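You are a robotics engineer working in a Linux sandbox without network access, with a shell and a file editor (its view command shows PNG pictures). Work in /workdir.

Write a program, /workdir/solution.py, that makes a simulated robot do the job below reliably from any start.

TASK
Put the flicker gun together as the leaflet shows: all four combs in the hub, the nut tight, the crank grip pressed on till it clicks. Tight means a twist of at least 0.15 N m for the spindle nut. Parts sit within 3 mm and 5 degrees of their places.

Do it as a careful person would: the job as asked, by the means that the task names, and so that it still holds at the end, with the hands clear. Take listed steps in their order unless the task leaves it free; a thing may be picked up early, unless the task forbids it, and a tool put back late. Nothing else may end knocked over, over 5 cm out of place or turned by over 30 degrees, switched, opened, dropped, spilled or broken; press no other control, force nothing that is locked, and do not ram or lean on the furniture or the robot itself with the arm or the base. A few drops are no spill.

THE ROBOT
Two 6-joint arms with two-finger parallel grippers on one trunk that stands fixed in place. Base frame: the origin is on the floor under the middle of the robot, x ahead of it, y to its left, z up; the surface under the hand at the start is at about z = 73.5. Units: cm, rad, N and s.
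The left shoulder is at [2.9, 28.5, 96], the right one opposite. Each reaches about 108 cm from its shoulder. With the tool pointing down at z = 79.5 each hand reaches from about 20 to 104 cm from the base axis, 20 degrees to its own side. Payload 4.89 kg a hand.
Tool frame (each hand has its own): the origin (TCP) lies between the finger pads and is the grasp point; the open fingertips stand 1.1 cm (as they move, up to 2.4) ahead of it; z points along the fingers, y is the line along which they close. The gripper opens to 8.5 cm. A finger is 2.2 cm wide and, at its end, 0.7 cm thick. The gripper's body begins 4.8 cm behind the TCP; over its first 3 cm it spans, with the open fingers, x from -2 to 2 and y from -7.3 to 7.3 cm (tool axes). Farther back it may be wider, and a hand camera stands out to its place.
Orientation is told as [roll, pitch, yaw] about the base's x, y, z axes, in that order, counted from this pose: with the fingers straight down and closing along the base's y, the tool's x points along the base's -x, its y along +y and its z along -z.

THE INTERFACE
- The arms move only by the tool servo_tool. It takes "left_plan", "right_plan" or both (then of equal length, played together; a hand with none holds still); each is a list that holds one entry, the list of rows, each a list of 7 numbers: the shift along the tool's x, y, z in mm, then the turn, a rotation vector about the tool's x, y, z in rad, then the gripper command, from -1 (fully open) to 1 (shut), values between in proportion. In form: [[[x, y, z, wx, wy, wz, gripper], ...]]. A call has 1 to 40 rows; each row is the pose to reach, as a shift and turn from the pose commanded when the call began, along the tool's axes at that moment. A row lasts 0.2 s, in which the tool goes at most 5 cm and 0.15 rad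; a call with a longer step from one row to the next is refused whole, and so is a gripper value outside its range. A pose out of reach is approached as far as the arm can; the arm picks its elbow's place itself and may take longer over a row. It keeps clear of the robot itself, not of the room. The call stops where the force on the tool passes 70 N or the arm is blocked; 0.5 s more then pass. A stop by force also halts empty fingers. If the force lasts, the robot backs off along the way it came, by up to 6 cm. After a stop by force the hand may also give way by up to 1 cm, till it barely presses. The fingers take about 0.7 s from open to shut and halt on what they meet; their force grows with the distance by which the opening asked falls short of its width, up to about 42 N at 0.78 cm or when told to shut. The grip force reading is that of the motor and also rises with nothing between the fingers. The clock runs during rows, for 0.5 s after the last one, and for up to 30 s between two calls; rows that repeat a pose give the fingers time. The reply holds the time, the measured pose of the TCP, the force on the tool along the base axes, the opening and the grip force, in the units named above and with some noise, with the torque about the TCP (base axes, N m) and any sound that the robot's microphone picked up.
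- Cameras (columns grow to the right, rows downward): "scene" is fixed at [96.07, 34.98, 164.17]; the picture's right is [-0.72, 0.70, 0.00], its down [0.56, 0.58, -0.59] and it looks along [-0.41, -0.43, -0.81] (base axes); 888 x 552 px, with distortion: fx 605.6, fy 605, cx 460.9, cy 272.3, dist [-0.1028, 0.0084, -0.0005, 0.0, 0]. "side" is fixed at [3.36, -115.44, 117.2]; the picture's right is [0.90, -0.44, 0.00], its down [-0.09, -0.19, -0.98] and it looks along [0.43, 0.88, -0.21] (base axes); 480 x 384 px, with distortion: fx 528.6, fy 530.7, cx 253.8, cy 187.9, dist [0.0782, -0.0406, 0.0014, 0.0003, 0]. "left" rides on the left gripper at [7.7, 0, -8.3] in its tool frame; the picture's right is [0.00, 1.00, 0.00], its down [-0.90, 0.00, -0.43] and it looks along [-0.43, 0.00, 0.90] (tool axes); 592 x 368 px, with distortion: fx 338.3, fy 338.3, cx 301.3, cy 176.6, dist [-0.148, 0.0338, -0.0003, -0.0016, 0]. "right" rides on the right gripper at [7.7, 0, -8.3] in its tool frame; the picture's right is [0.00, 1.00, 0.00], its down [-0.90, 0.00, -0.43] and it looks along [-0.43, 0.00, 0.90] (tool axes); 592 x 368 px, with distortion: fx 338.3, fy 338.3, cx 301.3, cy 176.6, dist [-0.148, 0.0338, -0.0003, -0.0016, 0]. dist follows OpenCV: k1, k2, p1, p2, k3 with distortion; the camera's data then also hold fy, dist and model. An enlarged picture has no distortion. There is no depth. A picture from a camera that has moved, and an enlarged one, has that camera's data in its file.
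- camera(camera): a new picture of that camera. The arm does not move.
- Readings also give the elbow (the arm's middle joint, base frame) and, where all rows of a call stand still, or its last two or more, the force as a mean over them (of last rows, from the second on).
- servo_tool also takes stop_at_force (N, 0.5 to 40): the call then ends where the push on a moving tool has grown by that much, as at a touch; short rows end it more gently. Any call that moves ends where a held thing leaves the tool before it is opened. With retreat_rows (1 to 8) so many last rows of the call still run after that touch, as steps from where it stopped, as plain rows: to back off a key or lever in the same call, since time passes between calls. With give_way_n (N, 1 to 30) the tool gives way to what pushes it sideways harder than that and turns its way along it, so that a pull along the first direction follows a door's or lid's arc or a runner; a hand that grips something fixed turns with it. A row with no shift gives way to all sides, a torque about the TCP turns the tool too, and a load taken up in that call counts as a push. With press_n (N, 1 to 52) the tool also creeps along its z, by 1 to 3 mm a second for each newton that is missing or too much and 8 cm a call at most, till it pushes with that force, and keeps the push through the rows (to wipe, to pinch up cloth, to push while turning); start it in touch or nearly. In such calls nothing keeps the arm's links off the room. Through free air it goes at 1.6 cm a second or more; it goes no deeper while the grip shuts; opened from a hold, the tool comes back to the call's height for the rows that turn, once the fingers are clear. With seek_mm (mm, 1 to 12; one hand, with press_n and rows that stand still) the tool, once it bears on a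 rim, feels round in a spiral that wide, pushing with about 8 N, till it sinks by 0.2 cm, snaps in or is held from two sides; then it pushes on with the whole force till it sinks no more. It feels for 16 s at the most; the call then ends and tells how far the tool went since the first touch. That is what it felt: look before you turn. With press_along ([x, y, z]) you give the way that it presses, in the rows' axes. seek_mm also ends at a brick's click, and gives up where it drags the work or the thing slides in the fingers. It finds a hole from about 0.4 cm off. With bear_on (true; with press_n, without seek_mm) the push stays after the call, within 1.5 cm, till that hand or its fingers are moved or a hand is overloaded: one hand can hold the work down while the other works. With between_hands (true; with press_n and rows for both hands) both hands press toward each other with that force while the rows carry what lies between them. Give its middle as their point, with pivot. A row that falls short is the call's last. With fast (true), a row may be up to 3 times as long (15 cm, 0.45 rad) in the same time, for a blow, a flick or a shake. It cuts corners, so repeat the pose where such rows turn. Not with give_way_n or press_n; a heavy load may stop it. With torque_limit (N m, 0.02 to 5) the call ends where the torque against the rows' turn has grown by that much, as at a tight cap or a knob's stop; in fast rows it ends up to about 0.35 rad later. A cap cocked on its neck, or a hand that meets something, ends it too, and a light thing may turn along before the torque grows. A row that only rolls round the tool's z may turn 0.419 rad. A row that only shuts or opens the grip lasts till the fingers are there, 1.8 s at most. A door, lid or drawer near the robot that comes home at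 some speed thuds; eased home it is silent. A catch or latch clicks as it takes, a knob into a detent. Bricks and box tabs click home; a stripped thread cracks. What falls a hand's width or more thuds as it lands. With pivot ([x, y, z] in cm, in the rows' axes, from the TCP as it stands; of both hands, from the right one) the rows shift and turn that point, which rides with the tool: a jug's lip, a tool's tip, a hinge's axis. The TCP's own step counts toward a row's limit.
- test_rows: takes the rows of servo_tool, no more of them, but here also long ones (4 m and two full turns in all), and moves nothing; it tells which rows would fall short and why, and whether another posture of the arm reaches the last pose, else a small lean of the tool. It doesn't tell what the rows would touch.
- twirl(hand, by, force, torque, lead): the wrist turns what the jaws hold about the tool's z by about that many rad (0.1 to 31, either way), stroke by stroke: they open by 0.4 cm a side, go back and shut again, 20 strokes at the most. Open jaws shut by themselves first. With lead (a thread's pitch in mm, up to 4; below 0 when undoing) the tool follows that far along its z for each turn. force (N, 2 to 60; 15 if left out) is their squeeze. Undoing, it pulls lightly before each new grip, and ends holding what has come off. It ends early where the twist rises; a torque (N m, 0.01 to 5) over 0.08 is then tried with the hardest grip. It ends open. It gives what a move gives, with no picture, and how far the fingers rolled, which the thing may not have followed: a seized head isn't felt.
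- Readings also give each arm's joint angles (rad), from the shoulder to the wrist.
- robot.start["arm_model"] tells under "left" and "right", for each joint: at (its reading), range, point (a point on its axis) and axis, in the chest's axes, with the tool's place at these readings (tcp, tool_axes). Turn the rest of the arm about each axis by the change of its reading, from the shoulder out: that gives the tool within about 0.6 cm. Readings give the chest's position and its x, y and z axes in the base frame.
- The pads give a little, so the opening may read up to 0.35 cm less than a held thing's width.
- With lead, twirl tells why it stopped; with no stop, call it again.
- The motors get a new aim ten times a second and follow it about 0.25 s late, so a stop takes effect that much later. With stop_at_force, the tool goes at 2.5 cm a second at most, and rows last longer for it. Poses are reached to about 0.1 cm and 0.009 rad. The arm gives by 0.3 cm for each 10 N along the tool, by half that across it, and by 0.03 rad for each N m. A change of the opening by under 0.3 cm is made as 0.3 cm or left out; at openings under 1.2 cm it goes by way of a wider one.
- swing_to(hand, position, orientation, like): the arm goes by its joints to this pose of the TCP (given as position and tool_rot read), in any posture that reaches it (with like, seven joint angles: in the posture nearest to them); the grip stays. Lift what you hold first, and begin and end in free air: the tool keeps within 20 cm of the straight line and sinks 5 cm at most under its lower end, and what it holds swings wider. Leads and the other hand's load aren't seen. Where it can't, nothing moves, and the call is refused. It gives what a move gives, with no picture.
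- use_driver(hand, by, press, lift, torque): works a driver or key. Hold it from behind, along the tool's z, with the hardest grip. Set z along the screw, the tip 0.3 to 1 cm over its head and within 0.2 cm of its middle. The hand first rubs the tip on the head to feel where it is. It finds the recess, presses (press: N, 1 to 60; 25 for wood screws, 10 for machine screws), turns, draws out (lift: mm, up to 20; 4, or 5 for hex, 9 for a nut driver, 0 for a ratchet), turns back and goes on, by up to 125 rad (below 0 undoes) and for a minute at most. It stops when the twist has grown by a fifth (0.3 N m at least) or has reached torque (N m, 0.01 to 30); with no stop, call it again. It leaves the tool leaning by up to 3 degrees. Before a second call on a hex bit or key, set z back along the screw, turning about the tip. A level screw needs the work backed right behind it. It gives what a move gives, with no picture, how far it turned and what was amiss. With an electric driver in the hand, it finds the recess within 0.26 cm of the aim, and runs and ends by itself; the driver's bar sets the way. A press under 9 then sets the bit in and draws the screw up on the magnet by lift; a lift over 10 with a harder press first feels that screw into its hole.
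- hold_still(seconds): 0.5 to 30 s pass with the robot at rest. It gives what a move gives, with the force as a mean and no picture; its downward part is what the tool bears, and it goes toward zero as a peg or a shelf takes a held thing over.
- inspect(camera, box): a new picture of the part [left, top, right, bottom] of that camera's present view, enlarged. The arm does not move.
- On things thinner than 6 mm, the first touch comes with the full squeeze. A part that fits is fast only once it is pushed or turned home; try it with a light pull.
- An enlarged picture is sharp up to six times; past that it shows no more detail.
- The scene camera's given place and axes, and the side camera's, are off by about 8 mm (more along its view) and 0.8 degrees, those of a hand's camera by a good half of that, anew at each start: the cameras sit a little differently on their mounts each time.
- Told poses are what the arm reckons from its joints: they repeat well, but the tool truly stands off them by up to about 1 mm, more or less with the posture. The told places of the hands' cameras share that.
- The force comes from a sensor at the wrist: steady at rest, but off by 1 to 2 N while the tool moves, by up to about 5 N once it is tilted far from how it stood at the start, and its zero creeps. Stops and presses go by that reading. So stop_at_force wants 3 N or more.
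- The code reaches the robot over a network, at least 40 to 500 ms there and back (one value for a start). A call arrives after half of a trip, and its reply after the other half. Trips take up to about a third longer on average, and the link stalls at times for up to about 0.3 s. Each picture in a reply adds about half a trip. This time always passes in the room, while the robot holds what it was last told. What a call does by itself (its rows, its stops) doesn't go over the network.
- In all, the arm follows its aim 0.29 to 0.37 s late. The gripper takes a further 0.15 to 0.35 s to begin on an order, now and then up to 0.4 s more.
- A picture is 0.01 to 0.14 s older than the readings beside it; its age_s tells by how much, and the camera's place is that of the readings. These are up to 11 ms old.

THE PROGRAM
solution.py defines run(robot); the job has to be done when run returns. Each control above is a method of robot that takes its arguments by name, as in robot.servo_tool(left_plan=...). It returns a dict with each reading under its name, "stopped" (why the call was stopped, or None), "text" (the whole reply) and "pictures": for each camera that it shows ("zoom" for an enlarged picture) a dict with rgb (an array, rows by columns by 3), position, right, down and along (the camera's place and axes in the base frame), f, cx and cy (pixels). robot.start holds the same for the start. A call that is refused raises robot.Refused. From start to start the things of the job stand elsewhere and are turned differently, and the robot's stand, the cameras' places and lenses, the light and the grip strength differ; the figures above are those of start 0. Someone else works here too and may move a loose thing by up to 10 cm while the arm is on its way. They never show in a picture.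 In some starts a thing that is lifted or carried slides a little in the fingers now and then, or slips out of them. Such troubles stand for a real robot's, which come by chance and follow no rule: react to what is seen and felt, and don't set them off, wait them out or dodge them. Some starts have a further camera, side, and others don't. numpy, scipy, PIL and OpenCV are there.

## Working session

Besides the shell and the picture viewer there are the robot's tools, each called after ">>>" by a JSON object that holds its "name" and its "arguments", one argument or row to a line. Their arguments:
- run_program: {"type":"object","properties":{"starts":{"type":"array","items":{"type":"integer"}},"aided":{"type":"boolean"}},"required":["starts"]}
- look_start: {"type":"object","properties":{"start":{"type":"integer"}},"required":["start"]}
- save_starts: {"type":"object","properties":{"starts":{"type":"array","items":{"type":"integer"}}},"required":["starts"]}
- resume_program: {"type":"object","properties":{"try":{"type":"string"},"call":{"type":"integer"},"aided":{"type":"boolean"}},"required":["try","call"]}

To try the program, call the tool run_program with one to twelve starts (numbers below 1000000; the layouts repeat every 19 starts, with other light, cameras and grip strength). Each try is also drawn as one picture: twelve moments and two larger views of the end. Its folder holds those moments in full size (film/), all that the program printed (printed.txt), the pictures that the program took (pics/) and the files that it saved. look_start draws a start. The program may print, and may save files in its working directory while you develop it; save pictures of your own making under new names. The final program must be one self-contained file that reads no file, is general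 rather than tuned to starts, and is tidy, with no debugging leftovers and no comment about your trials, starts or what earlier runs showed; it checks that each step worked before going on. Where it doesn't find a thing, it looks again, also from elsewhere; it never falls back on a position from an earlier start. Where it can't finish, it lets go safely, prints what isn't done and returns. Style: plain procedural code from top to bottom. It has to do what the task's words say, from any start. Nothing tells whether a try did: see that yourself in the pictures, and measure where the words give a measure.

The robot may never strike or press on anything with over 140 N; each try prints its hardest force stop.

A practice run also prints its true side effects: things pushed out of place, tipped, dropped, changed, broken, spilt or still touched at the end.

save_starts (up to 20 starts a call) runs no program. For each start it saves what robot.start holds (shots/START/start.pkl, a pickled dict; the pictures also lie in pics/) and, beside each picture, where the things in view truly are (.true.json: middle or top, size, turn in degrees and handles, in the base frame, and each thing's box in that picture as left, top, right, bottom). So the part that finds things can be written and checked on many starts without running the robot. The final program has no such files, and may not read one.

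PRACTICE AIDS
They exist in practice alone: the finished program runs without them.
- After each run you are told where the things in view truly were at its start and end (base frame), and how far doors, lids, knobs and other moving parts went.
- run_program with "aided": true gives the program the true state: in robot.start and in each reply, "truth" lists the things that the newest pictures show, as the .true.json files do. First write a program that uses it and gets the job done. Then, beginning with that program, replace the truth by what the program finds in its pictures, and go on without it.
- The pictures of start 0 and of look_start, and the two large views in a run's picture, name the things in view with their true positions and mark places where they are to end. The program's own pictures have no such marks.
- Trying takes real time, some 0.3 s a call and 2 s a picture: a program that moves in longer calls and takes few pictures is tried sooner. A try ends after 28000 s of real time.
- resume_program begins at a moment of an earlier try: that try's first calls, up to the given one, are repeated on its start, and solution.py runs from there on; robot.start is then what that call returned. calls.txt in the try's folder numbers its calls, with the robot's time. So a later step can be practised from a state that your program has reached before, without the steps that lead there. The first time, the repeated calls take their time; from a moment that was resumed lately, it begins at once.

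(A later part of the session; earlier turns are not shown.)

```bash
cd /workdir/dev; cat p3_arm.py p4_plan.py p5_see.py
```

```text
# ---------------------------------------------------------------- the arms and their cameras

SIDE = {"left": 1, "right": -1}
FULL_OPENING = 8.52
MAX_STRETCH, MAX_ROLL, MAX_TILT = 81.0, 3.0, 1.1
CAMERA_PITCH = 0.445
CAMERA = frame([7.7, 0, -8.3], np.array([[0, -np.cos(CAMERA_PITCH), -np.sin(CAMERA_PITCH)], [1, 0, 0],
                                         [0, -np.sin(CAMERA_PITCH), np.cos(CAMERA_PITCH)]]))
TABLE = 73.5
state = {}


class Trouble(Exception):
    """A step didn't work; the text says what was seen or felt."""


def call(control, **arguments):
    reply = getattr(state["robot"], control)(**arguments)
    if "left_position" in reply:
        state["reply"] = reply
    return reply


def reading(hand, name):
    return np.array(state["reply"][f"{hand}_{name}"], float)


def tool_pose(hand):
    axes = Rotation.from_euler("xyz", reading(hand, "tool_rot")).as_matrix()
    return frame(reading(hand, "position"), axes) @ DOWN


def wrist(hand, point, direction):
    """For a TCP and the way the fingers point: the arm's stretch, the wrist's outward axis and its joints' places."""
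    last = point - 24.2 * direction
    x, y, _ = np.moveaxis(last - state[hand]["shoulder"], -1, 0)
    bearing = np.arctan2(y, x) + SIDE[hand] * np.arcsin(np.minimum(13.4 / np.hypot(x, y), 1))
    across = np.stack([-np.sin(bearing), np.cos(bearing), 0 * bearing], -1)
    outward = unit(np.cross(direction, across))
    first = last - 10 * outward + SIDE[hand] * 13.4 * across
    return norm(first - state[hand]["shoulder"], axis=-1), outward, np.stack([first, last - 10 * outward, last], -2)


def wrist_roll(hand, tool):
    outward = wrist(hand, tool[..., :3, 3], tool[..., :3, 2])[1]
    return np.arctan2((outward * tool[..., :3, 1]).sum(-1), -(outward * tool[..., :3, 0]).sum(-1))


def strain(hand, tools):
    """How awkward each of these tool poses is for the arm; infinite where the arm can't take it."""
    stretch, _, joints = wrist(hand, tools[..., :3, 3], tools[..., :3, 2])
    roll, tilt = wrist_roll(hand, tools), np.arccos(np.clip(-tools[..., 2, 2], -1, 1))
    possible = ((stretch < MAX_STRETCH) & (stretch > 18) & (np.abs(roll) < MAX_ROLL) & (tilt < MAX_TILT)
                & (joints[..., 1:, 0].min(-1) > 17) & (joints[..., 2].min(-1) > TABLE + 9))
    cost = (tilt / 0.6) ** 2 + (np.maximum(stretch - 77, 0) / 6) ** 2 + 0.2 * (roll / MAX_ROLL) ** 2
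    return np.where(possible, cost, np.inf)


def posed(hand, point, lean, roll):
    """The tool pose with this lean and wrist roll, leaned outward as much more as it takes to reach the point."""
    for _ in range(120):
        direction = -turn(*lean)[:3, 2]
        stretch, outward, _ = wrist(hand, point, direction)
        if stretch < MAX_STRETCH + 0.3:
            break
        lean = lean + 0.005 * unit(np.cross(outward, UP))
    x = -outward * np.cos(roll) - np.cross(direction, outward) * np.sin(roll)
    return frame(point, np.c_[x, np.cross(direction, x), direction])


def path(hand, start, goal, step):
    """Tool poses on the line from start to goal; the wrist turns the way that stays inside its range."""
    ends = np.array([[*pose[:3, 3], *lean_of(-pose[:3, 2]), wrist_roll(hand, pose)] for pose in (start, goal)])
    count = int(norm(goal[:3, 3] - start[:3, 3]) / step) + 1
    while True:
        poses = [posed(hand, p[:3], p[3:6], p[6]) for p in np.linspace(*ends, count + 1)[1:]]
        widest = max(norm(rotvec(inv(a) @ b)) for a, b in zip([start] + poses, poses))
        if widest < 0.135 or count > 80:
            return poses
        count = int(count * widest / 0.13) + 1


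def rows_for(hand, start, poses):
    steps = [inv(start) @ pose for pose in poses]
    return [[[*map(float, 10 * s[:3, 3]), *map(float, rotvec(s)), state[hand]["grip"]] for s in steps]]


def follow(hand, poses, **options):
    """Play the poses in as many calls as they take, and give the last reply."""
    start = tool_pose(hand)
    while poses:
        turned = np.cumsum([norm(rotvec(inv(a) @ b)) for a, b in zip([start] + poses, poses)])
        count = min(int((turned < 2.9).sum()), 40)
        reply = call("servo_tool", **{hand + "_plan": rows_for(hand, start, poses[:count])}, **options)
        if reply["stopped"]:
            break
        start, poses = poses[count - 1], poses[count:]
    return reply


def move(hand, goal, step=3.5, **options):
    return follow(hand, path(hand, tool_pose(hand), goal, step), **options)


def move_by(hand, offset, step=1.5, **options):
    return move(hand, shift(*offset) @ tool_pose(hand), step, **options)


def set_opening(hand, opening):
    grip = float(np.clip(1 - 2 * opening / FULL_OPENING, -1, 1))
    if grip != state[hand]["grip"]:
        state[hand]["grip"] = grip
        follow(hand, [tool_pose(hand)])
    return float(reading(hand, "width"))


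def hand_points(hand):
    """Corners of the hand and points of what it holds, in the tool frame."""
    points = np.vstack(gripper_corners(float(reading(hand, "width"))))
    held = state[hand]["held"]
    return np.vstack([points, points_of(held["name"], held["pose"])]) if held else points


def travel(hand, goal):
    """Go to the goal with the hand and its load above everything on the table on the way."""
    start, points = tool_pose(hand), hand_points(hand)
    hang = max(pose[2, 3] - apply(pose, points)[:, 2].min() for pose in [start] + path(hand, start, goal, 10))
    poses = [start]
    for end in (start, goal):
        above = shift(0, 0, max(state["ceiling"] + hang - end[2, 3], 0)) @ end
        poses += path(hand, poses[-1], above, 3.5)
    reply = follow(hand, poses[1:] + poses[-1:])
    if not reply["stopped"] and above[2, 3] > goal[2, 3] + 0.1:
        reply = move(hand, goal, 1.0, stop_at_force=12)
    miss = norm(reading(hand, "position") - goal[:3, 3])
    if reply["stopped"] or miss > 1.5:
        raise Trouble(f"the {hand} arm stopped {miss:.1f} cm short of its goal: {reply['stopped']}")


def park(hand):
    rest = posed(hand, np.array([42.0, 56 * SIDE[hand], 108]), np.zeros(3), 0)
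    if norm(reading(hand, "position") - rest[:3, 3]) > 3:
        travel(hand, rest)


def use(hand):
    """Make room for this hand."""
    for other in SIDE:
        if other != hand:
            park(other)


def settle(hand, goal, point=(0, 0, 0), within=0.03):
    """Correct the pose until a point of the tool frame is at its goal sideways."""
    for _ in range(5):
        now = tool_pose(hand)
        miss = apply(goal, point) - apply(now, point)
        angle = norm(rotvec(inv(now) @ goal))
        if norm(miss[:2]) < within and abs(miss[2]) < 0.12 and angle < 0.009:
            break
        move(hand, goal if angle >= 0.009 else shift(*miss) @ now)


def look(hand, points, margin=0.0):
    """An enlarged picture that frames the points, with the margin in cm around them."""
    lens = state[hand]["lens"]
    size = np.array(lens["rgb"].shape[1::-1])
    local = apply(inv(tool_pose(hand) @ state[hand]["mount"]), np.reshape(points, (-1, 3)))
    depth = np.maximum(local[:, 2:], 1)
    rays = np.clip(local[:, :2] / depth, -1.1, 1.1)
    r2 = (rays ** 2).sum(1, keepdims=True)
    k1, k2 = lens["dist"][:2]
    pixels = rays * (1 + k1 * r2 + k2 * r2 ** 2) * lens["f"] + [lens["cx"], lens["cy"]]
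    rim = margin * lens["f"] / depth
    low, high = np.clip((pixels - rim).min(0), 0, size), np.clip((pixels + rim).max(0), 0, size)
    half = np.clip(((high - low) / size).max(), 0.2, 1) * size / 2
    centre = np.clip((low + high) / 2, half, size - half)
    box = [int(round(v)) for v in (*(centre - half), *(centre + half))]
    picture = call("inspect", camera=hand, box=box)["pictures"]["zoom"]
    axes = Rotation.from_matrix(np.array([picture["right"], picture["down"], picture["along"]]).T).as_matrix()
    tool = frame(picture["position"], axes) @ inv(CAMERA)
    view = {"rgb": picture["rgb"], "size": np.array(picture["rgb"].shape[1::-1]), "f": picture["f"],
            "centre": np.array([picture["cx"], picture["cy"]]), "tool": tool, "blur": 1.0,
            "camera": tool @ state[hand]["mount"],
            "blockers": moved_hulls(gripper_hulls(round(float(reading(hand, "width")), 1))[:6], tool)}
    add_gradients(view)
    return view


def behind(view, things):
    """The view, with these things taken to hide what lies behind them."""
    hulls = [planes for thing in things for planes in moved_hulls(MODELS[thing["name"]]["hulls"], thing["pose"])]
    return {**view, "blockers": view["blockers"] + hulls}


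def viewpoint(point, distance, yaw, slant):
    """The tool pose whose camera looks at the point from that far, slanted from the vertical."""
    tool = pointing(point, yaw, CAMERA_PITCH - slant)
    return shift(*(point - apply(tool @ CAMERA, [0, 0, distance]))) @ tool


# ---------------------------------------------------------------- choosing grasps and viewpoints
# A thing is a dict with its name and pose. The parts fitted so far have their poses in the drum's frame.

def gun_parts():
    fitted = [{"name": part["name"], "pose": state["drum"] @ part["pose"]} for part in state["fitted"]]
    return [{"name": "drum", "pose": state["drum"]}] + fitted


def other_things(thing):
    return gun_parts() + [other for other in state["loose"] if other is not thing]


def centre_of(thing):
    return apply(thing["pose"], middle(MODELS[thing["name"]]))


def floor_under(points, margin=0.15):
    on_board = (np.abs(apply(inv(state["board"]), points)[..., :2]) < BOARD_OUTLINE[2] + margin).all(-1)
    return state["board"][2, 3] - BOARD_THICKNESS * ~on_board


def obstacles(things):
    """Points that fill the things, the board's fittings, whatever was bumped into, and the leaflet's place."""
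    fittings = MODELS["board"]["edges"][:, :3]
    points = np.vstack([apply(thing["pose"], MODELS[thing["name"]]["edges"][:, :3]) for thing in things]
                       + [apply(state["board"], fittings[fittings[:, 2] > 0.1])] + state["felt"])
    points = points[np.argsort(-points[:, 2])]
    tops = points[np.unique(np.round(points[:, :2] / 0.3), axis=0, return_index=True)[1]]
    columns = np.vstack([tops - depth * UP for depth in range(18)])
    leaflet = [[20 + x, y, 1.5 * x] for x in np.arange(0, 19, 1.5) for y in range(-45, 46, 3)]
    return np.vstack([columns[columns[:, 2] > state["board"][2, 3] - 0.5], apply(state["board"], leaflet)])


def gap(points, hulls):
    return min((points @ planes[:, :3].T + planes[:, 3]).max(1).min(initial=9) for planes in hulls)


def crowding(hand, tool, openings, cloud, least=0.2):
    """How tight it is for the hand at this pose; infinite where it would touch something."""
    corners = apply(tool, np.vstack([piece for opening in openings for piece in gripper_corners(opening)]))
    if (corners[:, 2] - floor_under(corners)).min() < least - 0.05:
        return np.inf
    local = apply(inv(tool), cloud)
    local = local[(np.abs(local - [2, 0, -8]) < [11, 10, 13]).all(1)]
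    joints = wrist(hand, tool[:3, 3], tool[:3, 2])[2]
    room = min(*(gap(local, gripper_hulls(opening)) for opening in openings),
               norm(cloud[::4, None] - joints, axis=2).min() - 8.5)
    return np.inf if room < least else 0.8 * max(1 + least - room, 0) ** 2


# For each part: its width between the pads, the opening to take it with, the lowest place on it for a
# fingertip, the steepest pitch of the hand on it, and the holds, best first. A hold is the point (x, z)
# that the fingers close on and how far their tips pass it.
GRASPS = {"hub": (5.0, 6.6, 0, 1.1, [(0, 7.0, 1.1), (0, 7.3, 0.6)]),
          "comb": (0.2, 2.0, 0, 0.55, [(2.4, 7.2, 1.2), (3.1, 7.5, 0.9), (3.7, 7.7, 0.7)]),
          "roller": (1.8, 3.4, 0, 1.1, [(0, 7.2, 1.2), (0, 6.5, 0.2)]),
          "cover": (3.15, 5.2, 0.45, 0.3, [(0, 1.2, 0.65), (0, 1.2, 0.45)]),
          "crank": (2.7, 4.4, 0.1, 0.4, [(0, 0.9, 0.6), (1.8, 0.7, 0.4), (0, 1.2, 0.3)]),
          "nut": (2.6, 4.2, 0.1, 1.1, [(0, 1.1, 0.65), (0, 1.1, 0.4), (0, 1.2, 0.25)]),
          "grip": (3.1, 4.7, 0, 1.1, [(0, 3.7, 1.1), (0, 3.7, 0.75), (0, 3.8, 0.4)])}


@lru_cache(None)
def holds_on(name):
    """Tool poses in the part's frame, closing along its y, that leave the part itself clear; and their costs."""
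    width, opening, lowest, steepest, holds = GRASPS[name]
    poses, costs = [], []
    for rank, (x, z, depth) in enumerate(holds):
        for pitch in 0.09 * np.arange(-(steepest // 0.09), steepest // 0.09 + 1):
            for yaw in (0, PI) if name in ("comb", "crank") else (0,):
                pose = pointing([x, 0, z], yaw, pitch) @ shift(0, 0, depth - fingertip(width))
                body = apply(inv(pose), MODELS[name]["edges"][:, :3])
                if (apply(pose, gripper_corners(width)[0])[:, 2].min() > lowest
                        and gap(body, gripper_hulls(opening)) > 0.25):
                    poses.append(pose)
                    costs.append(0.5 * rank + (3.0 if name == "comb" and yaw else 0))
    return np.array(poses), np.array(costs)


def grasps_on(thing):
    poses, costs = holds_on(thing["name"])
    if thing["name"] in ("comb", "crank"):
        return poses, costs
    upward = thing["pose"][2, :3]
    angles = np.arctan2(upward[1], upward[0]) + np.arange(24) * PI / 12
    if thing["name"] == "cover":
        angles = (np.arange(8) + 0.5) * PI / 4
    return np.concatenate([turn(0, 0, angle) @ poses for angle in angles]), np.tile(costs, len(angles))


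def end_for_end(thing):
    return thing["pose"] @ turned_about([0, 0, middle(MODELS[thing["name"]])[2]], PI, 0, 0)


def plan(thing, others, seats, rise, favourite, square_on=False):
    """The easiest way to move the thing to one of the seats, coming down on it from rise above; or None."""
    width, opening = GRASPS[thing["name"]][:2]
    grasps, costs = grasps_on(thing)
    picks, puts = thing["pose"] @ grasps, np.array(seats)[:, None] @ grasps
    costs = costs + np.where(np.abs(picks[:, 2, 1]) > 0.45, np.inf, 8 * picks[:, 2, 1] ** 2 * (tilt_of(thing["pose"]) > 0.6))
    if square_on:
        costs = np.where(grasps[:, 2, 2] < -0.9999, costs, np.inf)
    cloud, best, least = obstacles(others), None, np.inf
    for hand in sorted(SIDE, key=lambda side: side != favourite):
        totals = (costs + 0.6 * (hand != favourite) + strain(hand, shift(0, 0, 2) @ picks)
                  + strain(hand, shift(0, 0, rise) @ puts))
        at_pick, looked_at = {}, 0
        for index in np.argsort(totals, axis=None):
            seat, grasp = np.unravel_index(index, totals.shape)
            if totals[seat, grasp] >= least or looked_at > 600:
                break
            if grasp not in at_pick:
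                at_pick[grasp] = crowding(hand, picks[grasp], (width, opening), cloud)
            total = totals[seat, grasp] + at_pick[grasp]
            if total < least:
                looked_at += 1
                total += 0.5 * crowding(hand, puts[seat, grasp], (width, width + 1.1), cloud)
            if total < least:
                best, least = {"cost": total, "hand": hand, "grasp": grasps[grasp], "seat": int(seat), "pose": thing["pose"]}, total
    return best


def plan_either_end(thing, seats, rise, favourite, square_on=False):
    poses = [thing["pose"]] + ([end_for_end(thing)] if thing["name"] in ("hub", "comb", "roller") else [])
    plans = [plan({"name": thing["name"], "pose": pose}, other_things(thing), seats, rise, favourite, square_on) for pose in poses]
    return min((found for found in plans if found), key=lambda found: found["cost"], default=None)


def viewpoints(hand, points, distance, slants, things):
    """Tool poses, well apart, from which the camera has a clear view of the points."""
    centre, cloud, chosen = points.mean(0), obstacles(things), []
    hulls = behind({"blockers": []}, things)["blockers"]
    choices = [(yaw, slant, far) for yaw in np.arange(16) * PI / 8 for slant in (0.15, 0.3, 0.45, 0.6, 0.75, 0.9)
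               for far in (1, 1.25, 1.6)]
    tools = np.array([viewpoint(centre, distance * far, yaw, slant) for yaw, slant, far in choices])
    _, slant, far = np.transpose(choices)
    effort = strain(hand, tools) + 3 * (far - 1) + 0.1 * np.abs(wrist_roll(hand, tools) - wrist_roll(hand, tool_pose(hand)))
    for wanted in slants:
        costs = effort + 8 * (slant - wanted) ** 2
        for tool in chosen:
            apart = Rotation.from_matrix((inv(tool) @ tools)[:, :3, :3]).magnitude()
            costs = costs + 2 * np.maximum(1.6 - apart, 0) ** 2
        best, least = None, np.inf
        for index in np.argsort(costs):
            if costs[index] >= least:
                break
            cost = costs[index] + crowding(hand, tools[index], (FULL_OPENING,), cloud, 2.0)
            if cost < least:
                cost += 6 * hidden(points[::len(points) // 30 + 1], (tools[index] @ CAMERA)[:3, 3], hulls).mean()
            if cost < least:
                best, least = tools[index], cost
        if best is None:
            raise Trouble(f"the {hand} camera can't be brought to look at {centre.round()}")
        chosen.append(best)
    return chosen


def nearer_hand(point):
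    return min(SIDE, key=lambda hand: norm(point - state[hand]["shoulder"]))


# ---------------------------------------------------------------- finding things

def resting_guesses(name, centre):
    """The ways in which the thing may stand or lie with its middle at this point."""
    yaws = np.arange(24) * PI / 12
    standing = {"hub": yaws[:6], "roller": yaws[:1], "nut": yaws[:1], "grip": yaws[:1]}.get(name, yaws)
    turns = [turn(0, 0, yaw) for yaw in standing]
    if name in ("hub", "roller", "nut", "grip"):
        turns += [turn(0, 0, yaw) @ turn(0, PI / 2, 0) for yaw in (yaws if name in ("grip", "nut") else yaws[:12])]
    if name == "nut":
        turns += [turn(0, 0, yaw) @ turn(0, 0.7, 0) for yaw in yaws[::2]]
    return [shift(*centre) @ way @ shift(*-middle(MODELS[name])) for way in turns]


def search(name, guesses, views, span):
    """Match the guesses, then try tipped and spun versions of the best one for as long as that helps."""
    model = MODELS[name]
    pose, quality = match(model, guesses, views, span)
    twists = [(0.2, 0, 0), (-0.2, 0, 0), (0, 0.2, 0), (0, -0.2, 0), (0, 0, 0)]
    twists += [(0, 0, k * PI / 12) for k in range(1, 6) if name == "hub"]
    for _ in range(3):
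        other, better = match(model, [pose @ turned_about(middle(model), *twist) for twist in twists], views,
                              (0.6, 0.6, 0.6), keep=len(twists))
        gain = better - quality
        if gain > 0:
            pose, quality = other, better
        if gain < 0.02:
            break
    return pose, quality


def examine(hand, thing):
    """Look at a loose thing from close by, correct its pose, and give the views."""
    name, centre = thing["name"], centre_of(thing)
    radius = norm(MODELS[name]["edges"][:, :3] - middle(MODELS[name]), axis=1).max()
    others, views = other_things(thing), []
    set_opening(hand, FULL_OPENING)
    for tool in viewpoints(hand, points_of(name, thing["pose"]), max(19, 2.2 * radius), (0.6, 0.5), others):
        travel(hand, tool)
        views.append(behind(look(hand, centre, radius + 1.5), others))
    pose, quality = search(name, resting_guesses(name, centre) + [thing["pose"]], views, (2.2, 2.2, 1.5))
    if quality < 0.4:
        raise Trouble(f"the {name} isn't seen where it was")
    thing["pose"] = pose
    return views


def calibrate(hand):
    """Find how the camera sits on the hand, and the drum's pose, from views all round the drum."""
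    model, drum, views = MODELS["drum"], state["drum"], []
    points = points_of("drum", drum)
    use(hand)
    for tool in viewpoints(hand, points[points[:, 2] > drum[2, 3] + 8], 26, (0.75, 0.3, 0.3, 0.15), gun_parts() + state["loose"]):
        travel(hand, tool)
        views.append(look(hand, points, 1.2))
    seen = [match(model, [drum], [view], (2.5, 2.5, 0), np.array([0.01, 0.01, 0.1, 1, 1, 1]))[0] for view in views]
    mount = state[hand]["mount"]
    for reach in (3, 3, 3, 3, 2):
        rows, offsets, weights = [], [], []
        for view, own in zip(views, seen):
            points, slopes, found, weight = edge_equations(model, own, view, reach)
            camera = view["tool"] @ mount
            change = view["camera"] @ inv(camera) @ drum @ inv(own)
            offsets.append(found - (slopes * (apply(change, points) - points)).sum(1))
            rows.append(np.c_[np.cross(points - drum[:3, 3], slopes), slopes,
                              -np.cross(points - camera[:3, 3], slopes) @ camera[:3, :3], -slopes @ camera[:3, :3]])
            weights.append(weight)
        rows, offsets, weights = np.vstack(rows), np.concatenate(offsets), np.concatenate(weights)
        stiffness = 1 / np.r_[LEVEL, FREE] ** 2
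        step = robust_solution(rows, offsets, weights, max(reach, np.abs(offsets).mean() * 5), stiffness, np.zeros(12))
        drum = nudged(drum, step[:6], drum[:3, 3])
        mount = mount @ shift(*step[9:]) @ turn(*step[6:9])
    if min(support(model, drum, {**view, "camera": view["tool"] @ mount}) for view in views) < 0.4:
        raise Trouble(f"the {hand} camera's views of the drum don't agree")
    state[hand]["mount"] = mount
    state.update(drum=drum, looked_with=hand)


def gun_model():
    return joined(MODELS["drum"], *[moved(MODELS[part["name"]], part["pose"]) for part in state["fitted"]])


def held_things(hand, view):
    held = state[hand]["held"]
    return [{"name": held["name"], "pose": view["tool"] @ held["pose"]}] if held else []


def inspect_gun(hand):
    """Measure the drum's pose afresh, and give the views."""
    model, views = gun_model(), []
    points = apply(state["drum"], model["edges"][::5, :3])
    use(hand)
    if not state[hand]["held"]:
        set_opening(hand, FULL_OPENING)
    for tool in viewpoints(hand, points[points[:, 2] > state["drum"][2, 3] + 8], 26, (0.35, 0.6), other_things(None)):
        travel(hand, tool)
        view = look(hand, points, 0.8)
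        views.append(behind(view, held_things(hand, view)))
    drum, quality = match(model, [state["drum"] @ turn(0, 0, yaw) for yaw in (0, -0.1, 0.1)], views, (1.5, 1.5, 0), LEVEL, 2)
    if quality < 0.35:
        raise Trouble("the drum isn't seen where it was")
    state.update(drum=drum, looked_with=hand)
    return views


def measure_part(index, views):
    """The pose in the drum's frame that the views show for a fitted part, and its support."""
    parts = gun_parts()
    part = parts.pop(index + 1)
    guesses = [shift(0, 0, rise) @ part["pose"] for rise in (0, 0.3, 0.6, 0.9, 1.3, 1.8)]
    model, views = MODELS[part["name"]], [behind(view, parts) for view in views]
    leeway = np.array([0.02, 0.02, 0.05, 0.05, 0.05, 0.05])
    pose, quality = best_support(model, [refine(model, guess, views, leeway, (10, 6, 4, 3)) for guess in guesses], views)
    return inv(state["drum"]) @ pose, quality
```

```bash
cd /workdir/dev; cat p6_job.py dbg.py t4.py off.py
```

```text
# ---------------------------------------------------------------- taking and fitting parts

STEPS = ["hub", "comb", "comb", "comb", "comb", "roller", "cover", "crank", "nut", "grip"]
# Heights above its seat at which a part first meets something on its way down.
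ENTRIES = {"hub": (13.2, 12.0), "comb": (8.4,), "roller": (9.7,), "cover": (4.6, 3.4, 1.1), "crank": (2.9, 1.7),
           "nut": (1.1,), "grip": (1.2,)}


def fitted(name):
    return [part["pose"] for part in state["fitted"] if part["name"] == name]


def seats_for(name):
    """Every pose in the drum's frame that the part may take in the gun."""
    quarters = [turn(0, 0, k * PI / 2) for k in range(4)]
    spins = [turn(0, 0, k * PI / 12) for k in range(24)]
    if name == "hub":
        return [shift(0, 0, 0.3) @ quarter for quarter in quarters]
    if name == "comb":
        slots = [fitted("hub")[0] @ quarter @ shift(SLOT_RADIUS, 0, 0) for quarter in quarters]
        return [slot for slot in slots if all(norm(slot[:3, 3] - comb[:3, 3]) > 1 for comb in fitted("comb"))]
    if name == "roller":
        return [shift(*ROLLER_PIN, 0.3) @ spin for spin in spins]
    if name == "cover":
        return [shift(0, 0, 8.9)]
    if name == "crank":
        return [shift(0, 0, 10.6)]
    if name == "nut":
        return [shift(0, 0, 12.4) @ spin for spin in spins]
    return [fitted("crank")[0] @ shift(*CRANK_PIN, 1.0) @ spin for spin in spins]


def lower(hand, depth, slow_at, force):
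    """Go straight down, gently near the depths at which a touch is expected, until the force has grown."""
    depths = [0.0]
    while depths[-1] < depth:
        gentle = any(-0.5 < depths[-1] - touch < 0.25 for touch in slow_at)
        depths.append(min(depths[-1] + (0.07 if gentle else 0.3), depth))
    start = tool_pose(hand)
    return follow(hand, [shift(0, 0, -d) @ start for d in depths[1:]], stop_at_force=force)["stopped"]


def check_width(hand, name):
    if abs(reading(hand, "width") - GRASPS[name][0]) > (0.12 if name == "comb" else 0.4):
        raise Trouble(f"the fingers read {reading(hand, 'width')} cm, so they don't hold the {name} properly")


def take(hand, thing, grasp, views):
    name, model = thing["name"], MODELS[thing["name"]]
    set_opening(hand, GRASPS[name][1])
    travel(hand, shift(0, 0, 5) @ thing["pose"] @ grasp)
    view = behind(look(hand, points_of(name, thing["pose"]), 0.8), other_things(thing))
    if match(model, [thing["pose"]], [view], (0, 0, 0), TIGHT * 5)[1] < 0.25:
        raise Trouble(f"the {name} is no longer where it was seen")
    pose = thing["pose"] = refine(model, thing["pose"], views + [view], FREE, (6, 4, 3))
    goal = pose @ grasp
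    move(hand, shift(0, 0, 2.4) @ goal, 1.0, stop_at_force=8)
    settle(hand, shift(0, 0, 2.4) @ goal, within=0.06)
    depth = tool_pose(hand)[2, 3] - goal[2, 3]
    if lower(hand, depth, (depth - 0.4, depth), 5):
        if tool_pose(hand)[2, 3] - goal[2, 3] > 0.3:
            pads = gripper_corners(GRASPS[name][1])
            state["felt"].append(apply(tool_pose(hand), np.vstack([pads[0][1::2], pads[3][1::2]])))
            move_by(hand, (0, 0, 4))
            raise Trouble(f"a finger met something beside the {name}")
        move_by(hand, (0, 0, 0.1))
    set_opening(hand, 0)
    in_hand = inv(tool_pose(hand)) @ pose
    pinch = apply(in_hand @ grasp, [0, 0, 1.5])
    state[hand]["held"] = {"name": name, "pose": shift(0, -pinch[1], 0) @ in_hand, "from": thing}
    check_width(hand, name)
    move_by(hand, (0, 0, 2.5), 0.4)
    check_width(hand, name)


def check_hold(hand):
    """Look at the held part, and follow it if it has slid or turned between the pads."""
    held = state[hand]["held"]
    name, model = held["name"], MODELS[held["name"]]
    check_width(hand, name)
    shown = box(-0.4, 0.4, -0.4, 0.4, 0, 8.4) if name == "comb" else model["edges"][::5, :3]
    view = look(hand, apply(tool_pose(hand) @ held["pose"], shown), 0.8)
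    axis = held["pose"][:3, 2]
    across = unit(np.cross([0, 1, 0], axis))
    pinch = frame([0, 0, fingertip(GRASPS[name][0]) - 1], np.c_[across, np.cross(axis, across), axis])
    view.update(camera=inv(pinch) @ state[hand]["mount"], blockers=moved_hulls(view["blockers"], inv(view["tool"] @ pinch)))
    pose, spin = inv(pinch) @ held["pose"], 0.1 if name in ("hub", "cover", "crank") else 0.002
    spun = [pose @ turn(0, 0, angle) for angle in spin * np.linspace(-2.4, 2.4, 13 if spin > 0.01 else 1)]
    pose = match(model, spun if spin > 0.01 else [pose], [view], (0, 0, 0), np.array([0.002, 0.002, spin, 0.02, 0.02, 0.02]), 3)[0]
    kept = support(model, pose, view)
    guesses = [turn(0, angle, 0) @ pose for angle in np.linspace(-0.3, 0.3, 13)]
    slid, quality = match(model, guesses, [view], (1.0, 0, 1.5), np.array([0.005, 0.1, spin, 0.3, 0.02, 0.3]))
    held["pose"] = pinch @ (slid if quality > kept + 0.12 else pose)
    return kept, quality


def check_seat(hand, seat):
    """Look at the seat past the held part, and correct the drum's pose by what shows there."""
    model, place = gun_model(), apply(state["drum"] @ seat, [0, 0, ENTRIES[state[hand]["held"]["name"]][-1]])
    view = look(hand, place, 4.0)
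    view = behind(view, held_things(hand, view))
    if visible_edges(model, state["drum"], view)[3].sum() < 200:
        return
    drum, quality = match(model, [state["drum"]], [view], (0.3, 0.3, 0), np.array([1e-5, 1e-5, 0.002, 0.1, 0.1, 0.003]))
    if quality < 0.25:
        raise Trouble("the gun isn't seen where it was")
    state["drum"] = drum


def height_over(hand, seat):
    return (inv(seat) @ tool_pose(hand) @ state[hand]["held"]["pose"])[2, 3]


def insert(hand, seat, entries, home):
    """Slide the held part down to within home of the seat; where it catches, lift it and try a little aside."""
    in_hand = state[hand]["held"]["pose"]
    rings = [(0, 0)] + [(0.09 * ring, k * PI / (3 * ring)) for ring in (1, 2) for k in range(6 * ring)]
    height = entries[0] + 0.3
    move(hand, seat @ shift(0, 0, height + 0.3) @ inv(in_hand), 1.0, stop_at_force=8)
    for count, (radius, angle) in enumerate(rings):
        aim = seat @ shift(radius * np.cos(angle), radius * np.sin(angle), height) @ turn(0, 0, 0.03 * (0, 1, -1)[count % 3])
        settle(hand, aim @ inv(in_hand), in_hand[:3, 3])
        while True:
            before = height_over(hand, seat)
            lower(hand, before + 0.4, [before - entry for entry in (*entries, home, 0)], 6)
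            height = height_over(hand, seat)
            if height < home:
                return
            if before - height < 0.12:
                break
        height += 0.25
        move_by(hand, (0, 0, 0.25))
    raise Trouble(f"the {state[hand]['held']['name']} catches {height:.1f} cm above its seat")


def release(hand):
    set_opening(hand, GRASPS[state[hand]["held"]["name"]][0] + 1.1)
    state[hand]["held"] = None
    move_by(hand, (0, 0, 4), 1.0)


def screw_on(hand, seat):
    for _ in range(8):
        reply = call("twirl", hand=hand, by=12, force=20, lead=1.0, torque=0.25)
        state[hand]["grip"] = None
        if "torque" in str(reply["stopped"]):
            return
    raise Trouble("the nut doesn't come tight")


def press_on(hand, seat):
    for force in (15, 30, 42, 52):
        reply = follow(hand, [tool_pose(hand)] * 8, press_n=force, press_along=(-tool_pose(hand)[2, :3]).tolist())
        if "click" in reply["text"]:
            return
    raise Trouble("the grip doesn't click on")


def fit(hand, seat):
    """Carry the held part to its seat (in the drum's frame) and put it on."""
    name = state[hand]["held"]["name"]
    above = state["drum"] @ seat
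    above[2, 3] = max(state["ceiling"], above[2, 3] + ENTRIES[name][0] + 2)
    travel(hand, above @ inv(state[hand]["held"]["pose"]))
    check_hold(hand)
    check_seat(hand, seat)
    insert(hand, state["drum"] @ seat, ENTRIES[name], {"nut": 0.9, "grip": 0.7}.get(name, 0.2))
    if name == "nut":
        screw_on(hand, seat)
    if name == "grip":
        press_on(hand, seat)
    release(hand)


def install(name):
    thing = max((thing for thing in state["loose"] if thing["name"] == name), key=lambda thing: thing["pose"][0, 3])
    rise = ENTRIES[name][0] + 0.5
    hand = nearer_hand(centre_of(thing))
    for _ in range(2):
        use(hand)
        if state["looked_with"] != hand:
            inspect_gun(hand)
        views = examine(hand, thing)
        seats = seats_for(name)
        choice = plan_either_end(thing, [state["drum"] @ seat for seat in seats], rise, hand, name == "nut")
        if choice is None:
            raise Trouble(f"no grasp on the {name} lets it be fitted")
        if choice["hand"] == hand:
            break
        hand = choice["hand"]
    thing["pose"] = choice["pose"]
    take(hand, thing, choice["grasp"], views)
    state["loose"] = [other for other in state["loose"] if other is not thing]
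    fit(hand, seats[choice["seat"]])
    part = {"name": name, "pose": seats[choice["seat"]]}
    state["fitted"].append(part)
    state["ceiling"] = max(points_of(thing["name"], thing["pose"])[:, 2].max() for thing in gun_parts()) + 1.5
    pose, quality = measure_part(len(state["fitted"]) - 1, inspect_gun(hand))
    if name in ("hub", "cover", "crank"):
        part["pose"] = shift(pose[0, 3], pose[1, 3], part["pose"][2, 3]) @ turn(0, 0, heading(pose))


def begin(robot):
    state.update(robot=robot, reply=robot.start, ceiling=TABLE + 16, loose=[], fitted=[], felt=[], looked_with=None)
    for hand in SIDE:
        lens = robot.camera(camera=hand)["pictures"][hand]
        state[hand] = {"grip": None, "held": None, "mount": CAMERA, "lens": lens,
                       "shoulder": np.array([6.0, 42.0 * SIDE[hand], 96.0])}
        set_opening(hand, FULL_OPENING)


import pickle, time, json, sys
DBG = {'n': 0, 't0': time.time(), 'tag': 'x', 'last': []}
NAMES = {'slotted hub':'hub','spring comb':'comb','flick roller':'roller','side cover':'cover','crank':'crank','spindle nut':'nut','crank grip':'grip','gun drum':'drum','flicker gun work board':'board'}
def fmt(T):
    return '[%.2f %.2f %.2f] lean %.1f %.1f head %.1f' % (*T[:3, 3], *np.degrees(lean_of(T[:3, 2]))[:2], np.degrees(heading(T)))
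def log(*a): print('[%.0f|%.0f|c%d]' % (state['reply']['t'], time.time()-DBG['t0'], DBG.get('calls', 0)), *a)
def true_things(reply=None):
    t = (reply or state['reply']).get('truth') or []
    return t['things'] if isinstance(t, dict) else t
def tr(name): return [(t['centre'], t['yaw'], t['tilt']) for t in true_things() if NAMES.get(t['name']) == name]
def status(hand):
    r = state['reply']
    return 'F %s M %s w %s %s' % (r[hand+'_ft_force'], r[hand+'_wrist_torque'], r[hand+'_width'], [l[:150] for l in r['text'].split('\n') if not l.startswith(('left', 'right', 'chest', 't:'))])
def wrapped(f):
    name = f.__name__[2:]; inner = globals()[name]
    globals()[name] = lambda *a, **k: f(inner, *a, **k)
@wrapped
def w_call(inner, control, **k):
    r = inner(control, **k); DBG['calls'] = DBG.get('calls', 0) + 1
    extra = [l for l in r['text'].split('\n') if not l.startswith(('left', 'right', 'chest', 't:'))]
    if control != 'inspect' and extra and not (len(extra) == 1 and 'changed by as much' in extra[0]): log('   >', control, [l[:200] for l in extra], k.get('press_n', ''))
    return r
@wrapped
def w_look(inner, hand, *a, **k):
    v = inner(hand, *a, **k); DBG['n'] += 1
    caller = sys._getframe(2).f_code.co_name
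    v['id'] = 'v%03d_%s_%s' % (DBG['n'], DBG['tag'], caller)
    keep = {k: x for k, x in v.items() if isinstance(k, str) and k not in ('gx', 'gy')}
    keep.update(hand=hand, truth=true_things(), mount=state[hand]['mount'], held=state[hand]['held'], drum=state.get('drum'), fitted=state['fitted'], loose=state['loose'], width=float(reading(hand, 'width')))
    pickle.dump(keep, open(v['id'] + '.pkl', 'wb'))
    return v
@wrapped
def w_match(inner, model, guesses, views, *a, **k):
    pose, q = inner(model, guesses, views, *a, **k)
    caller = sys._getframe(2).f_code.co_name
    name = next((n for n, m in MODELS.items() if m is model), 'gun')
    if caller in ('check_seat', 'take', 'inspect_gun') or (caller == 'check_hold' and a[0][0]):
        log('  ', caller, name, 'q %.2f' % q, 'change', fmt(inv(guesses[len(guesses)//2 if caller == 'check_hold' else 0]) @ pose), views[-1]['id'][:4])
    if caller != 'calibrate':
        for v in views:
            im = np.ascontiguousarray(v['rgb'][:, :, ::-1])
            for x, y in visible_edges(model, pose, v)[1]: cv2.circle(im, (int(x*16), int(y*16)), 11, (0, 255, 0), -1, cv2.LINE_AA, 4)
            cv2.imwrite(v['id'] + ('_part' if caller == 'measure_part' else '') + '.jpg', im)
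    return pose, q
@wrapped
def w_search(inner, name, *a, **k):
    pose, q = inner(name, *a, **k); log('   search', name, 'q %.2f' % q, fmt(pose), 'centre', apply(pose, middle(MODELS[name])).round(2), 'true', tr(name)[:4], a[1][-1]['id'][:4]); return pose, q
@wrapped
def w_plan_either_end(inner, thing, seats, rise, *a, **k):
    t = time.process_time(); r = inner(thing, seats, rise, *a, **k)
    if r is None: log('   plan none'); return r
    def d(T): return 'tilt %.0f str %.1f roll %.2f' % (np.degrees(np.arccos(min(1, -T[2,2]))), wrist(r['hand'], T[:3,3], T[:3,2])[0], wrist_roll(r['hand'], T))
    log('   plan', r['hand'], 'cost %.1f' % r['cost'], 'grasp', fmt(r['grasp'] @ DOWN), 'seat', r['seat'], '| pick', d(r['pose'] @ r['grasp']), '| put', d(shift(0,0,rise) @ seats[r['seat']] @ r['grasp']), 'cpu %.1f' % (time.process_time()-t)); return r
@wrapped
def w_lower(inner, hand, depth, slow, force):
    r = inner(hand, depth, slow, force); held = state[hand]['held']
    where = fmt(inv(DBG['seat']) @ tool_pose(hand) @ held['pose']) if held and 'seat' in DBG else reading(hand, 'position')
    log('   lower', bool(r), where, status(hand).split(" ['stopped")[0]); return r
@wrapped
def w_insert(inner, hand, seat, *a, **k):
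    DBG['seat'] = seat; return inner(hand, seat, *a, **k)
@wrapped
def w_check_hold(inner, hand):
    was = state[hand]['held']['pose']; r = inner(hand); log('   hold taken %.2f %.2f' % r, fmt(inv(was) @ state[hand]['held']['pose']), 'w', reading(hand, 'width'), tr(state[hand]['held']['name'])[:1], 'believed', centre_of({'name': state[hand]['held']['name'], 'pose': tool_pose(hand) @ state[hand]['held']['pose']}).round(2)); return r
@wrapped
def w_measure_part(inner, index, views):
    was = state['fitted'][index]; pose, q = inner(index, views); log('   measured', was['name'], 'q %.2f' % q, fmt(inv(was['pose']) @ pose)); return pose, q
@wrapped
def w_calibrate(inner, hand):
    inner(hand); m = inv(CAMERA) @ state[hand]['mount']; log('calibrated', hand, m[:3,3].round(2), np.degrees(rotvec(m)).round(2), 'drum', fmt(state['drum']), tr('drum'))
@wrapped
def w_install(inner, name):
    DBG['tag'] = name; save_state(); log('==', name); r = inner(name); log('   true', tr(name), tr('drum')); return r
def save_state():
    keep = {k: v for k, v in state.items() if k not in ('robot', 'reply')}
    pickle.dump(keep, open('state_c%d.pkl' % DBG.get('calls', 0), 'wb'))
def true_pose(t):
    n = NAMES[t['name']]; c = np.array(t['centre']); R = turn(0, 0, np.radians(t['yaw'] + (90 if n in ('cover', 'drum', 'board') else 0)))
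    if n == 'board': return shift(c[0], c[1], 74.4) @ R
    if n == 'drum': return shift(*c) @ R @ shift(1.6, 2.6, -6.7)
    return shift(*c) @ R @ shift(*-middle(MODELS[n]))
def aided_survey():
    seen = {}
    for hand, ys in (('right', (-42, -2)), ('left', (40,))):
        use(hand)
        for k, y in enumerate(ys):
            for x in (40, 63, 86)[::-1 if k else 1]:
                point = np.array([x, y, TABLE + 2.0])
                tool = viewpoint(point + [7, 0, 0], 46, 0, 0.2 if x < 50 else 0.35 if x < 80 else 0.6)
                travel(hand, tool)
                look(hand, point + box(-14, 14, -25, 25, 0, 0))
                for t in true_things(): seen[t['name'], tuple(t['centre'])] = t
    for t in seen.values():
        n = NAMES.get(t['name'])
        if n is None: log('other', t); continue
        if n in ('drum', 'board'): state[n] = true_pose(t)
        else: state['loose'].append({'name': n, 'pose': shift(0.4, -0.3, 0) @ true_pose(t)})
    log('survey', [(t['name'], centre_of(t).round(1).tolist()) for t in state['loose']])
def snapshot(tag):
    r = call('camera', camera='scene'); cv2.imwrite('scene_%s_%d.jpg' % (tag, DBG['calls']), r['pictures']['scene']['rgb'][:, :, ::-1])
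    log('   truth', [(NAMES.get(t['name']), t['centre'], t['yaw'], t['tilt']) for t in true_things() if NAMES.get(t['name']) == tag])
def run(robot):
    import traceback
    try:
        begin(robot); aided_survey()
        for hand in ('left', 'right'): calibrate(hand)
        for name in STEPS:
            for attempt in range(3):
                try:
                    install(name); break
                except Trouble as e:
                    log('TROUBLE', name, e); snapshot(name)
                    for hand in SIDE:
                        if state[hand]['held']:
                            look(hand, apply(tool_pose(hand), box(-6, 6, -6, 6, 0, 8))); return
                    for hand in SIDE: park(hand)
                    snapshot(name)
                    now = [t for t in true_things() if NAMES.get(t['name']) == name]
                    if name != 'comb' and now:
                        state['loose'] = [t for t in state['loose'] if t['name'] != name] + [{'name': name, 'pose': true_pose(now[0])}]
            else: return
        for hand in SIDE: park(hand)
        log('end')
    except Exception: print(traceback.format_exc()[-600:])
    finally: print('\n' * 30 + 'done')
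import pickle, glob, json, sys, os, time
for _f in sorted(glob.glob('/workdir/dev/p[0-9]_*.py')): exec(open(_f).read())
NAMES = {'slotted hub':'hub','spring comb':'comb','flick roller':'roller','side cover':'cover','crank':'crank','spindle nut':'nut','crank grip':'grip','gun drum':'drum','flicker gun work board':'board'}
def loadv(f):
    v = pickle.load(open(f,'rb')); add_gradients(v); v['file']=f; return v
def drawn(view, *items, s=1):
    im = cv2.resize(np.ascontiguousarray(view['rgb'][:, :, ::-1]), None, fx=s, fy=s, interpolation=cv2.INTER_CUBIC)
    for model, pose in items:
        for u, v in (visible_edges(MODELS[model] if isinstance(model, str) else model, pose, view)[1]+0.5)*s-0.5:
            cv2.circle(im, (int(u*16), int(v*16)), 12, (0, 255, 0), -1, cv2.LINE_AA, 4)
    return im
def label(im, text):
    cv2.putText(im, text, (4,16), 0, 0.55, (0,255,255), 1); return im
def fmt(T): return '[%.2f %.2f %.2f] lean %.1f %.1f head %.1f' % (*T[:3, 3], *np.degrees(lean_of(T[:3, 2]))[:2], np.degrees(heading(T)))
def mosaic(ims, cols, out='/workdir/tmp/m.png', s=1):
    H=max(i.shape[0] for i in ims); W=max(i.shape[1] for i in ims)
    ims=[cv2.copyMakeBorder(i,0,H-i.shape[0],0,W-i.shape[1],0) for i in ims]
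    while len(ims)%cols: ims.append(ims[0]*0)
    m=np.vstack([np.hstack(ims[i:i+cols]) for i in range(0,len(ims),cols)])
    cv2.imwrite(out,cv2.resize(m,None,fx=s,fy=s,interpolation=cv2.INTER_AREA) if s!=1 else m)
def shapefit(make, p, groups, reaches=(10,8,6,4,3,3), prior=0.3, posestiff=1.0):
    "groups: list of [pose, views]"
    from scipy.spatial import cKDTree
    p=np.array(p,float); p0=p.copy()
    for reach in reaches:
        m=make(p); R=[];O=[];W=[]; n=len(p)+6*len(groups); ds=[]
        for k in range(len(p)):
            q=p.copy(); q[k]+=1e-6; e=make(q)['edges']
            if len(e)!=len(m['edges']): q[k]-=2e-6; e=2*m['edges']-make(q)['edges']
            ds.append((e[:,:3]-m['edges'][:,:3])/1e-6)
        for gi,(pose,views) in enumerate(groups):
            for v in views:
                pts,sl,off,w=edge_equations(m,pose,v,reach)
                idx=cKDTree(apply(pose,m['edges'][:,:3])).query(pts)[1]
                rows=np.zeros((len(pts),n)); rows[:,len(p)+6*gi:len(p)+6*gi+6]=np.c_[np.cross(pts-pose[:3,3],sl),sl]
                for k in range(len(p)): rows[:,k]=((ds[k][idx]@pose[:3,:3].T)*sl).sum(1)
                R.append(rows);O.append(off);W.append(w)
        st=np.r_[1/np.broadcast_to(prior,p.shape)**2, posestiff*np.ones(6*len(groups))]
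        step=robust_solution(np.vstack(R),np.concatenate(O),np.concatenate(W),reach,st,np.r_[p0-p,np.zeros(6*len(groups))])
        p+=step[:len(p)]
        for gi,g in enumerate(groups): g[0]=nudged(g[0],step[len(p)+6*gi:len(p)+6*gi+6],g[0][:3,3])
    return p
```

```bash
cd /workdir/tmp; cat holdf.py; cat sightf.py
```

```text
def seen_in_hand(name, in_hand, views):
    model = MODELS[name]
    axis = in_hand[:3, 2]
    across = unit(np.cross([0, 1, 0], axis))
    pinch = frame([0, 0, fingertip(GRASPS[name][0]) - 1], np.c_[across, np.cross(axis, across), axis])
    views = [{**view, "camera": inv(view["tool"] @ pinch) @ view["camera"],
              "blockers": moved_hulls(view["blockers"], inv(view["tool"] @ pinch))} for view in views]
    pose, spin = inv(pinch) @ in_hand, 0.1 if name in ("hub", "cover", "crank") else 0.002
    guesses = [shift(0, y, 0) @ pose @ turn(0, 0, angle) for y in (-0.1, 0, 0.1) for angle in spin * np.linspace(-2.4, 2.4, 13 if spin > 0.01 else 1)]
    pose = best_support(model, [refine(model, guess, views, np.array([0.002, 0.002, spin, 0.005, 0.03, 0.005]), (5, 3)) for guess in guesses], views)[0]
    if name == "comb":
        x, _, z = model["edges"][:, :3].T
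        model = {**model, "edges": model["edges"][(x < 0.45) & ((z < float(os.environ.get('ZF',1.5))) | (z > 8.2))]}
    kept = mean_support(model, pose, views)
    leeway = np.array([0.005, 0.05, spin, float(os.environ.get('LX',0.007)), 0.02, 0.2])
    slides = [(slide, angle) for slide in np.arange(-0.2, 2.5, 0.2) for angle in np.linspace(-0.21, 0.21, 15)]
    poses = [refine(model, shift(0, 0, -slide) @ turn(0, angle, 0) @ pose, views, leeway, (5, 3), np.zeros(3)) for slide, angle in slides]
    scores = [mean_support(model, p, views) - 0.03 * abs(slide) - 4 * angle**2 for p, (slide, angle) in zip(poses, slides)]
    slid = refine(model, poses[np.argmax(scores)], views, leeway, (3, 3), np.zeros(3))
    return pinch @ slid, kept, mean_support(model, slid, views)
# What sets each part off from the table and the board: weights of log red, green and blue, the least width
# with which it shows, and the height of its middle.
LOOKS = {"cover": ((-1, 0.4, 1), 14, 1), "hub": ((-1, 2, -1), 5, 4), "grip": ((1, -2, 1), 3, 2),
         "roller": ((1.5, -0.5, -1), 2, 3), "comb": ((-1, 0, 1), 2.5, 3.5), "crank": ((-1, 0, 1), 2.5, 1.5),
         "nut": ((-0.6, 1.9, -1), 2, 1.5)}


def tone_of(view, weights):
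    return np.log(cv2.GaussianBlur(view["rgb"].astype(np.float32), (0, 0), 1.2) + 6) @ np.float32(weights)


def find_board(views):
    """The board lies where a rectangle of its size is greyer inside than outside."""
    grid = np.mgrid[20:125:0.5, -85:85:0.5, TABLE + 1:TABLE + 2][..., 0].transpose(1, 2, 0)
    total = 0
    for view in views:
        pixels, tone = project(view, grid).astype(np.float32), tone_of(view, (-1, 0, 1))
        total += cv2.remap(np.dstack([tone, np.ones_like(tone)]), pixels[..., 0], pixels[..., 1], cv2.INTER_LINEAR)
    tone, found = total[..., 0] / (total[..., 1] + 1e-3), []
    for yaw in np.arange(-0.3, 0.31, 0.03):
        around = apply(turn(0, 0, -yaw), np.mgrid[-35:35.1:0.5, -55:55.1:0.5, 0:1][..., 0].transpose(1, 2, 0))
        outside = (np.abs(around[..., :2]) - BOARD_OUTLINE[2]).max(-1)
        inner, outer = np.abs(outside + 1.5) < 1.2, np.abs(outside - 1.5) < 1.2
        contrast = cv2.filter2D(tone, -1, inner / inner.sum() - outer / outer.sum())
        found.append((contrast.max(), shift(*grid.reshape(-1, 3)[contrast.argmax()]) @ turn(0, 0, yaw)))
    return max(found, key=lambda entry: entry[0])


def silhouette(view, points):
    """A mask of the picture that is set inside the points' outline."""
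    mask = np.zeros(view["rgb"].shape[:2], np.uint8)
    in_front = apply(inv(view["camera"]), points)[:, 2] > 1
    if in_front.any():
        cv2.fillConvexPoly(mask, cv2.convexHull(project(view, points[in_front]).astype(np.int32)), 1)
    return mask


def unexplored(view, known):
    """Masks of the board's and the table's top in the picture, less the fingers and the things that are known."""
    covered = [apply(view["tool"], piece * [1.4, 1, 1] + [0, 0, 0.5]) for piece in gripper_corners(FULL_OPENING)[:6]]
    covered += [apply(state["board"], fitting) for fitting in FITTINGS]
    for thing in known:
        points = points_of(thing["name"], thing["pose"])
        covered.append(np.vstack([points, at_height(points[:, :2], TABLE + 0.5)]))
    free = cv2.dilate(np.max([silhouette(view, points) for points in covered], 0), np.ones((7, 7))) == 0
    board, table = (silhouette(view, apply(state["board"], top.reshape(3, -1).T)) > 0
                    for top in (np.mgrid[-18:19:3, -45:46:3, 0:1], np.mgrid[-42:22:3, -72:73:3, -0.9:0]))
    return free & board, free & table & ~board


def sightings(name, views, known):
    """Places where something of the part's colour and size shows, the likeliest first."""
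    weights, width, height = LOOKS[name]
    tones, masks = np.array([tone_of(view, weights) for view in views]), np.array([unexplored(view, known) for view in views])
    contrasts, found = np.zeros_like(tones), []
    for hand in SIDE:
        for region in masks.swapaxes(0, 1) & np.array([view["hand"] == hand for view in views])[:, None, None]:
            contrasts[region] = tones[region] - np.median(tones[region])
    for view, contrast in zip(views, contrasts):
        if name != "cover":
            contrast -= cv2.medianBlur(np.uint8(np.clip(128 + 100 * contrast, 0, 255)), 121) / np.float32(100) - 1.28
        size = width * view["f"] * -view["camera"][2, 2] / (view["camera"][2, 3] - TABLE)
        response = cv2.GaussianBlur(np.maximum(contrast, -0.05), (0, 0), 0.3 * size)
        for _ in range(5):
            peak = np.unravel_index(response.argmax(), response.shape)
            labels = cv2.connectedComponents(np.uint8(response > 0.5 * response[peak]))[1]
            blob = labels == labels[peak]
            found.append((response[peak], point_at(view, np.argwhere(blob).mean(0)[::-1], TABLE + height)))
            response[cv2.dilate(np.uint8(blob), np.ones((int(size) + 5,) * 2)) > 0] = 0
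    places = []
    for strength, place in sorted(found, key=lambda entry: -entry[0]):
        if strength > 0.03 and all(norm(place - other[0]) > 3 for other in places):
            places.append((place, strength))
    return places

FITTINGS = ([box(x0, x1, y - 0.5, y + 0.5, 0, 0.8) for x0, x1, y in ((-15, -11, 26), (-15, -11, 31.6), (-3, 9, 22), (-3, 9, 33.2))]
            + [box(x + dx - 0.4, x + dx + 0.4, y - 4.2, y - 1.2, 0, 2.0) for x, y in HOLDERS for dx in (-0.55, 0.55)])

# The tilts at which each part can rest, as turns about its x and y.
RESTS = {"hub": [(0, 0), (0, PI / 2)], "comb": [(0, 0.044), (PI / 2, 0.075)], "roller": [(0, 0), (0, PI / 2)],
         "cover": [(0, 0)], "crank": [(0, 0), (PI / 2, 0), (-PI / 2, 0), (PI, 0)],
         "nut": [(0, 0), (0, 0.75), (0, PI / 2), (0, PI)], "grip": [(0, 0), (0, 1.5), (0, PI)]}


def resting(name, rest, place, yaw):
    """The pose of a part that rests on the table or the board with its middle over this place."""
    pose = shift(*place[:2], 0) @ turn(0, 0, yaw) @ turn(0, rest[1], 0) @ turn(rest[0], 0, 0) @ shift(*-middle(MODELS[name]))
    points = points_of(name, pose)
    return shift(0, 0, (floor_under(points) - points[:, 2]).max()) @ pose


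def resting_guesses(name, place):
    guesses = []
    for rest in RESTS[name]:
        on_end = rest[1] % PI == 0
        count = 1 if on_end and name in ("roller", "nut", "grip") else 6 if on_end and name == "hub" else 24
        guesses += [resting(name, rest, place, k * PI / 12) for k in range(count)]
    return guesses


def shows(view, point):
    return (np.abs(project(view, point) / view["size"] - 0.5) < 0.48).all()
```

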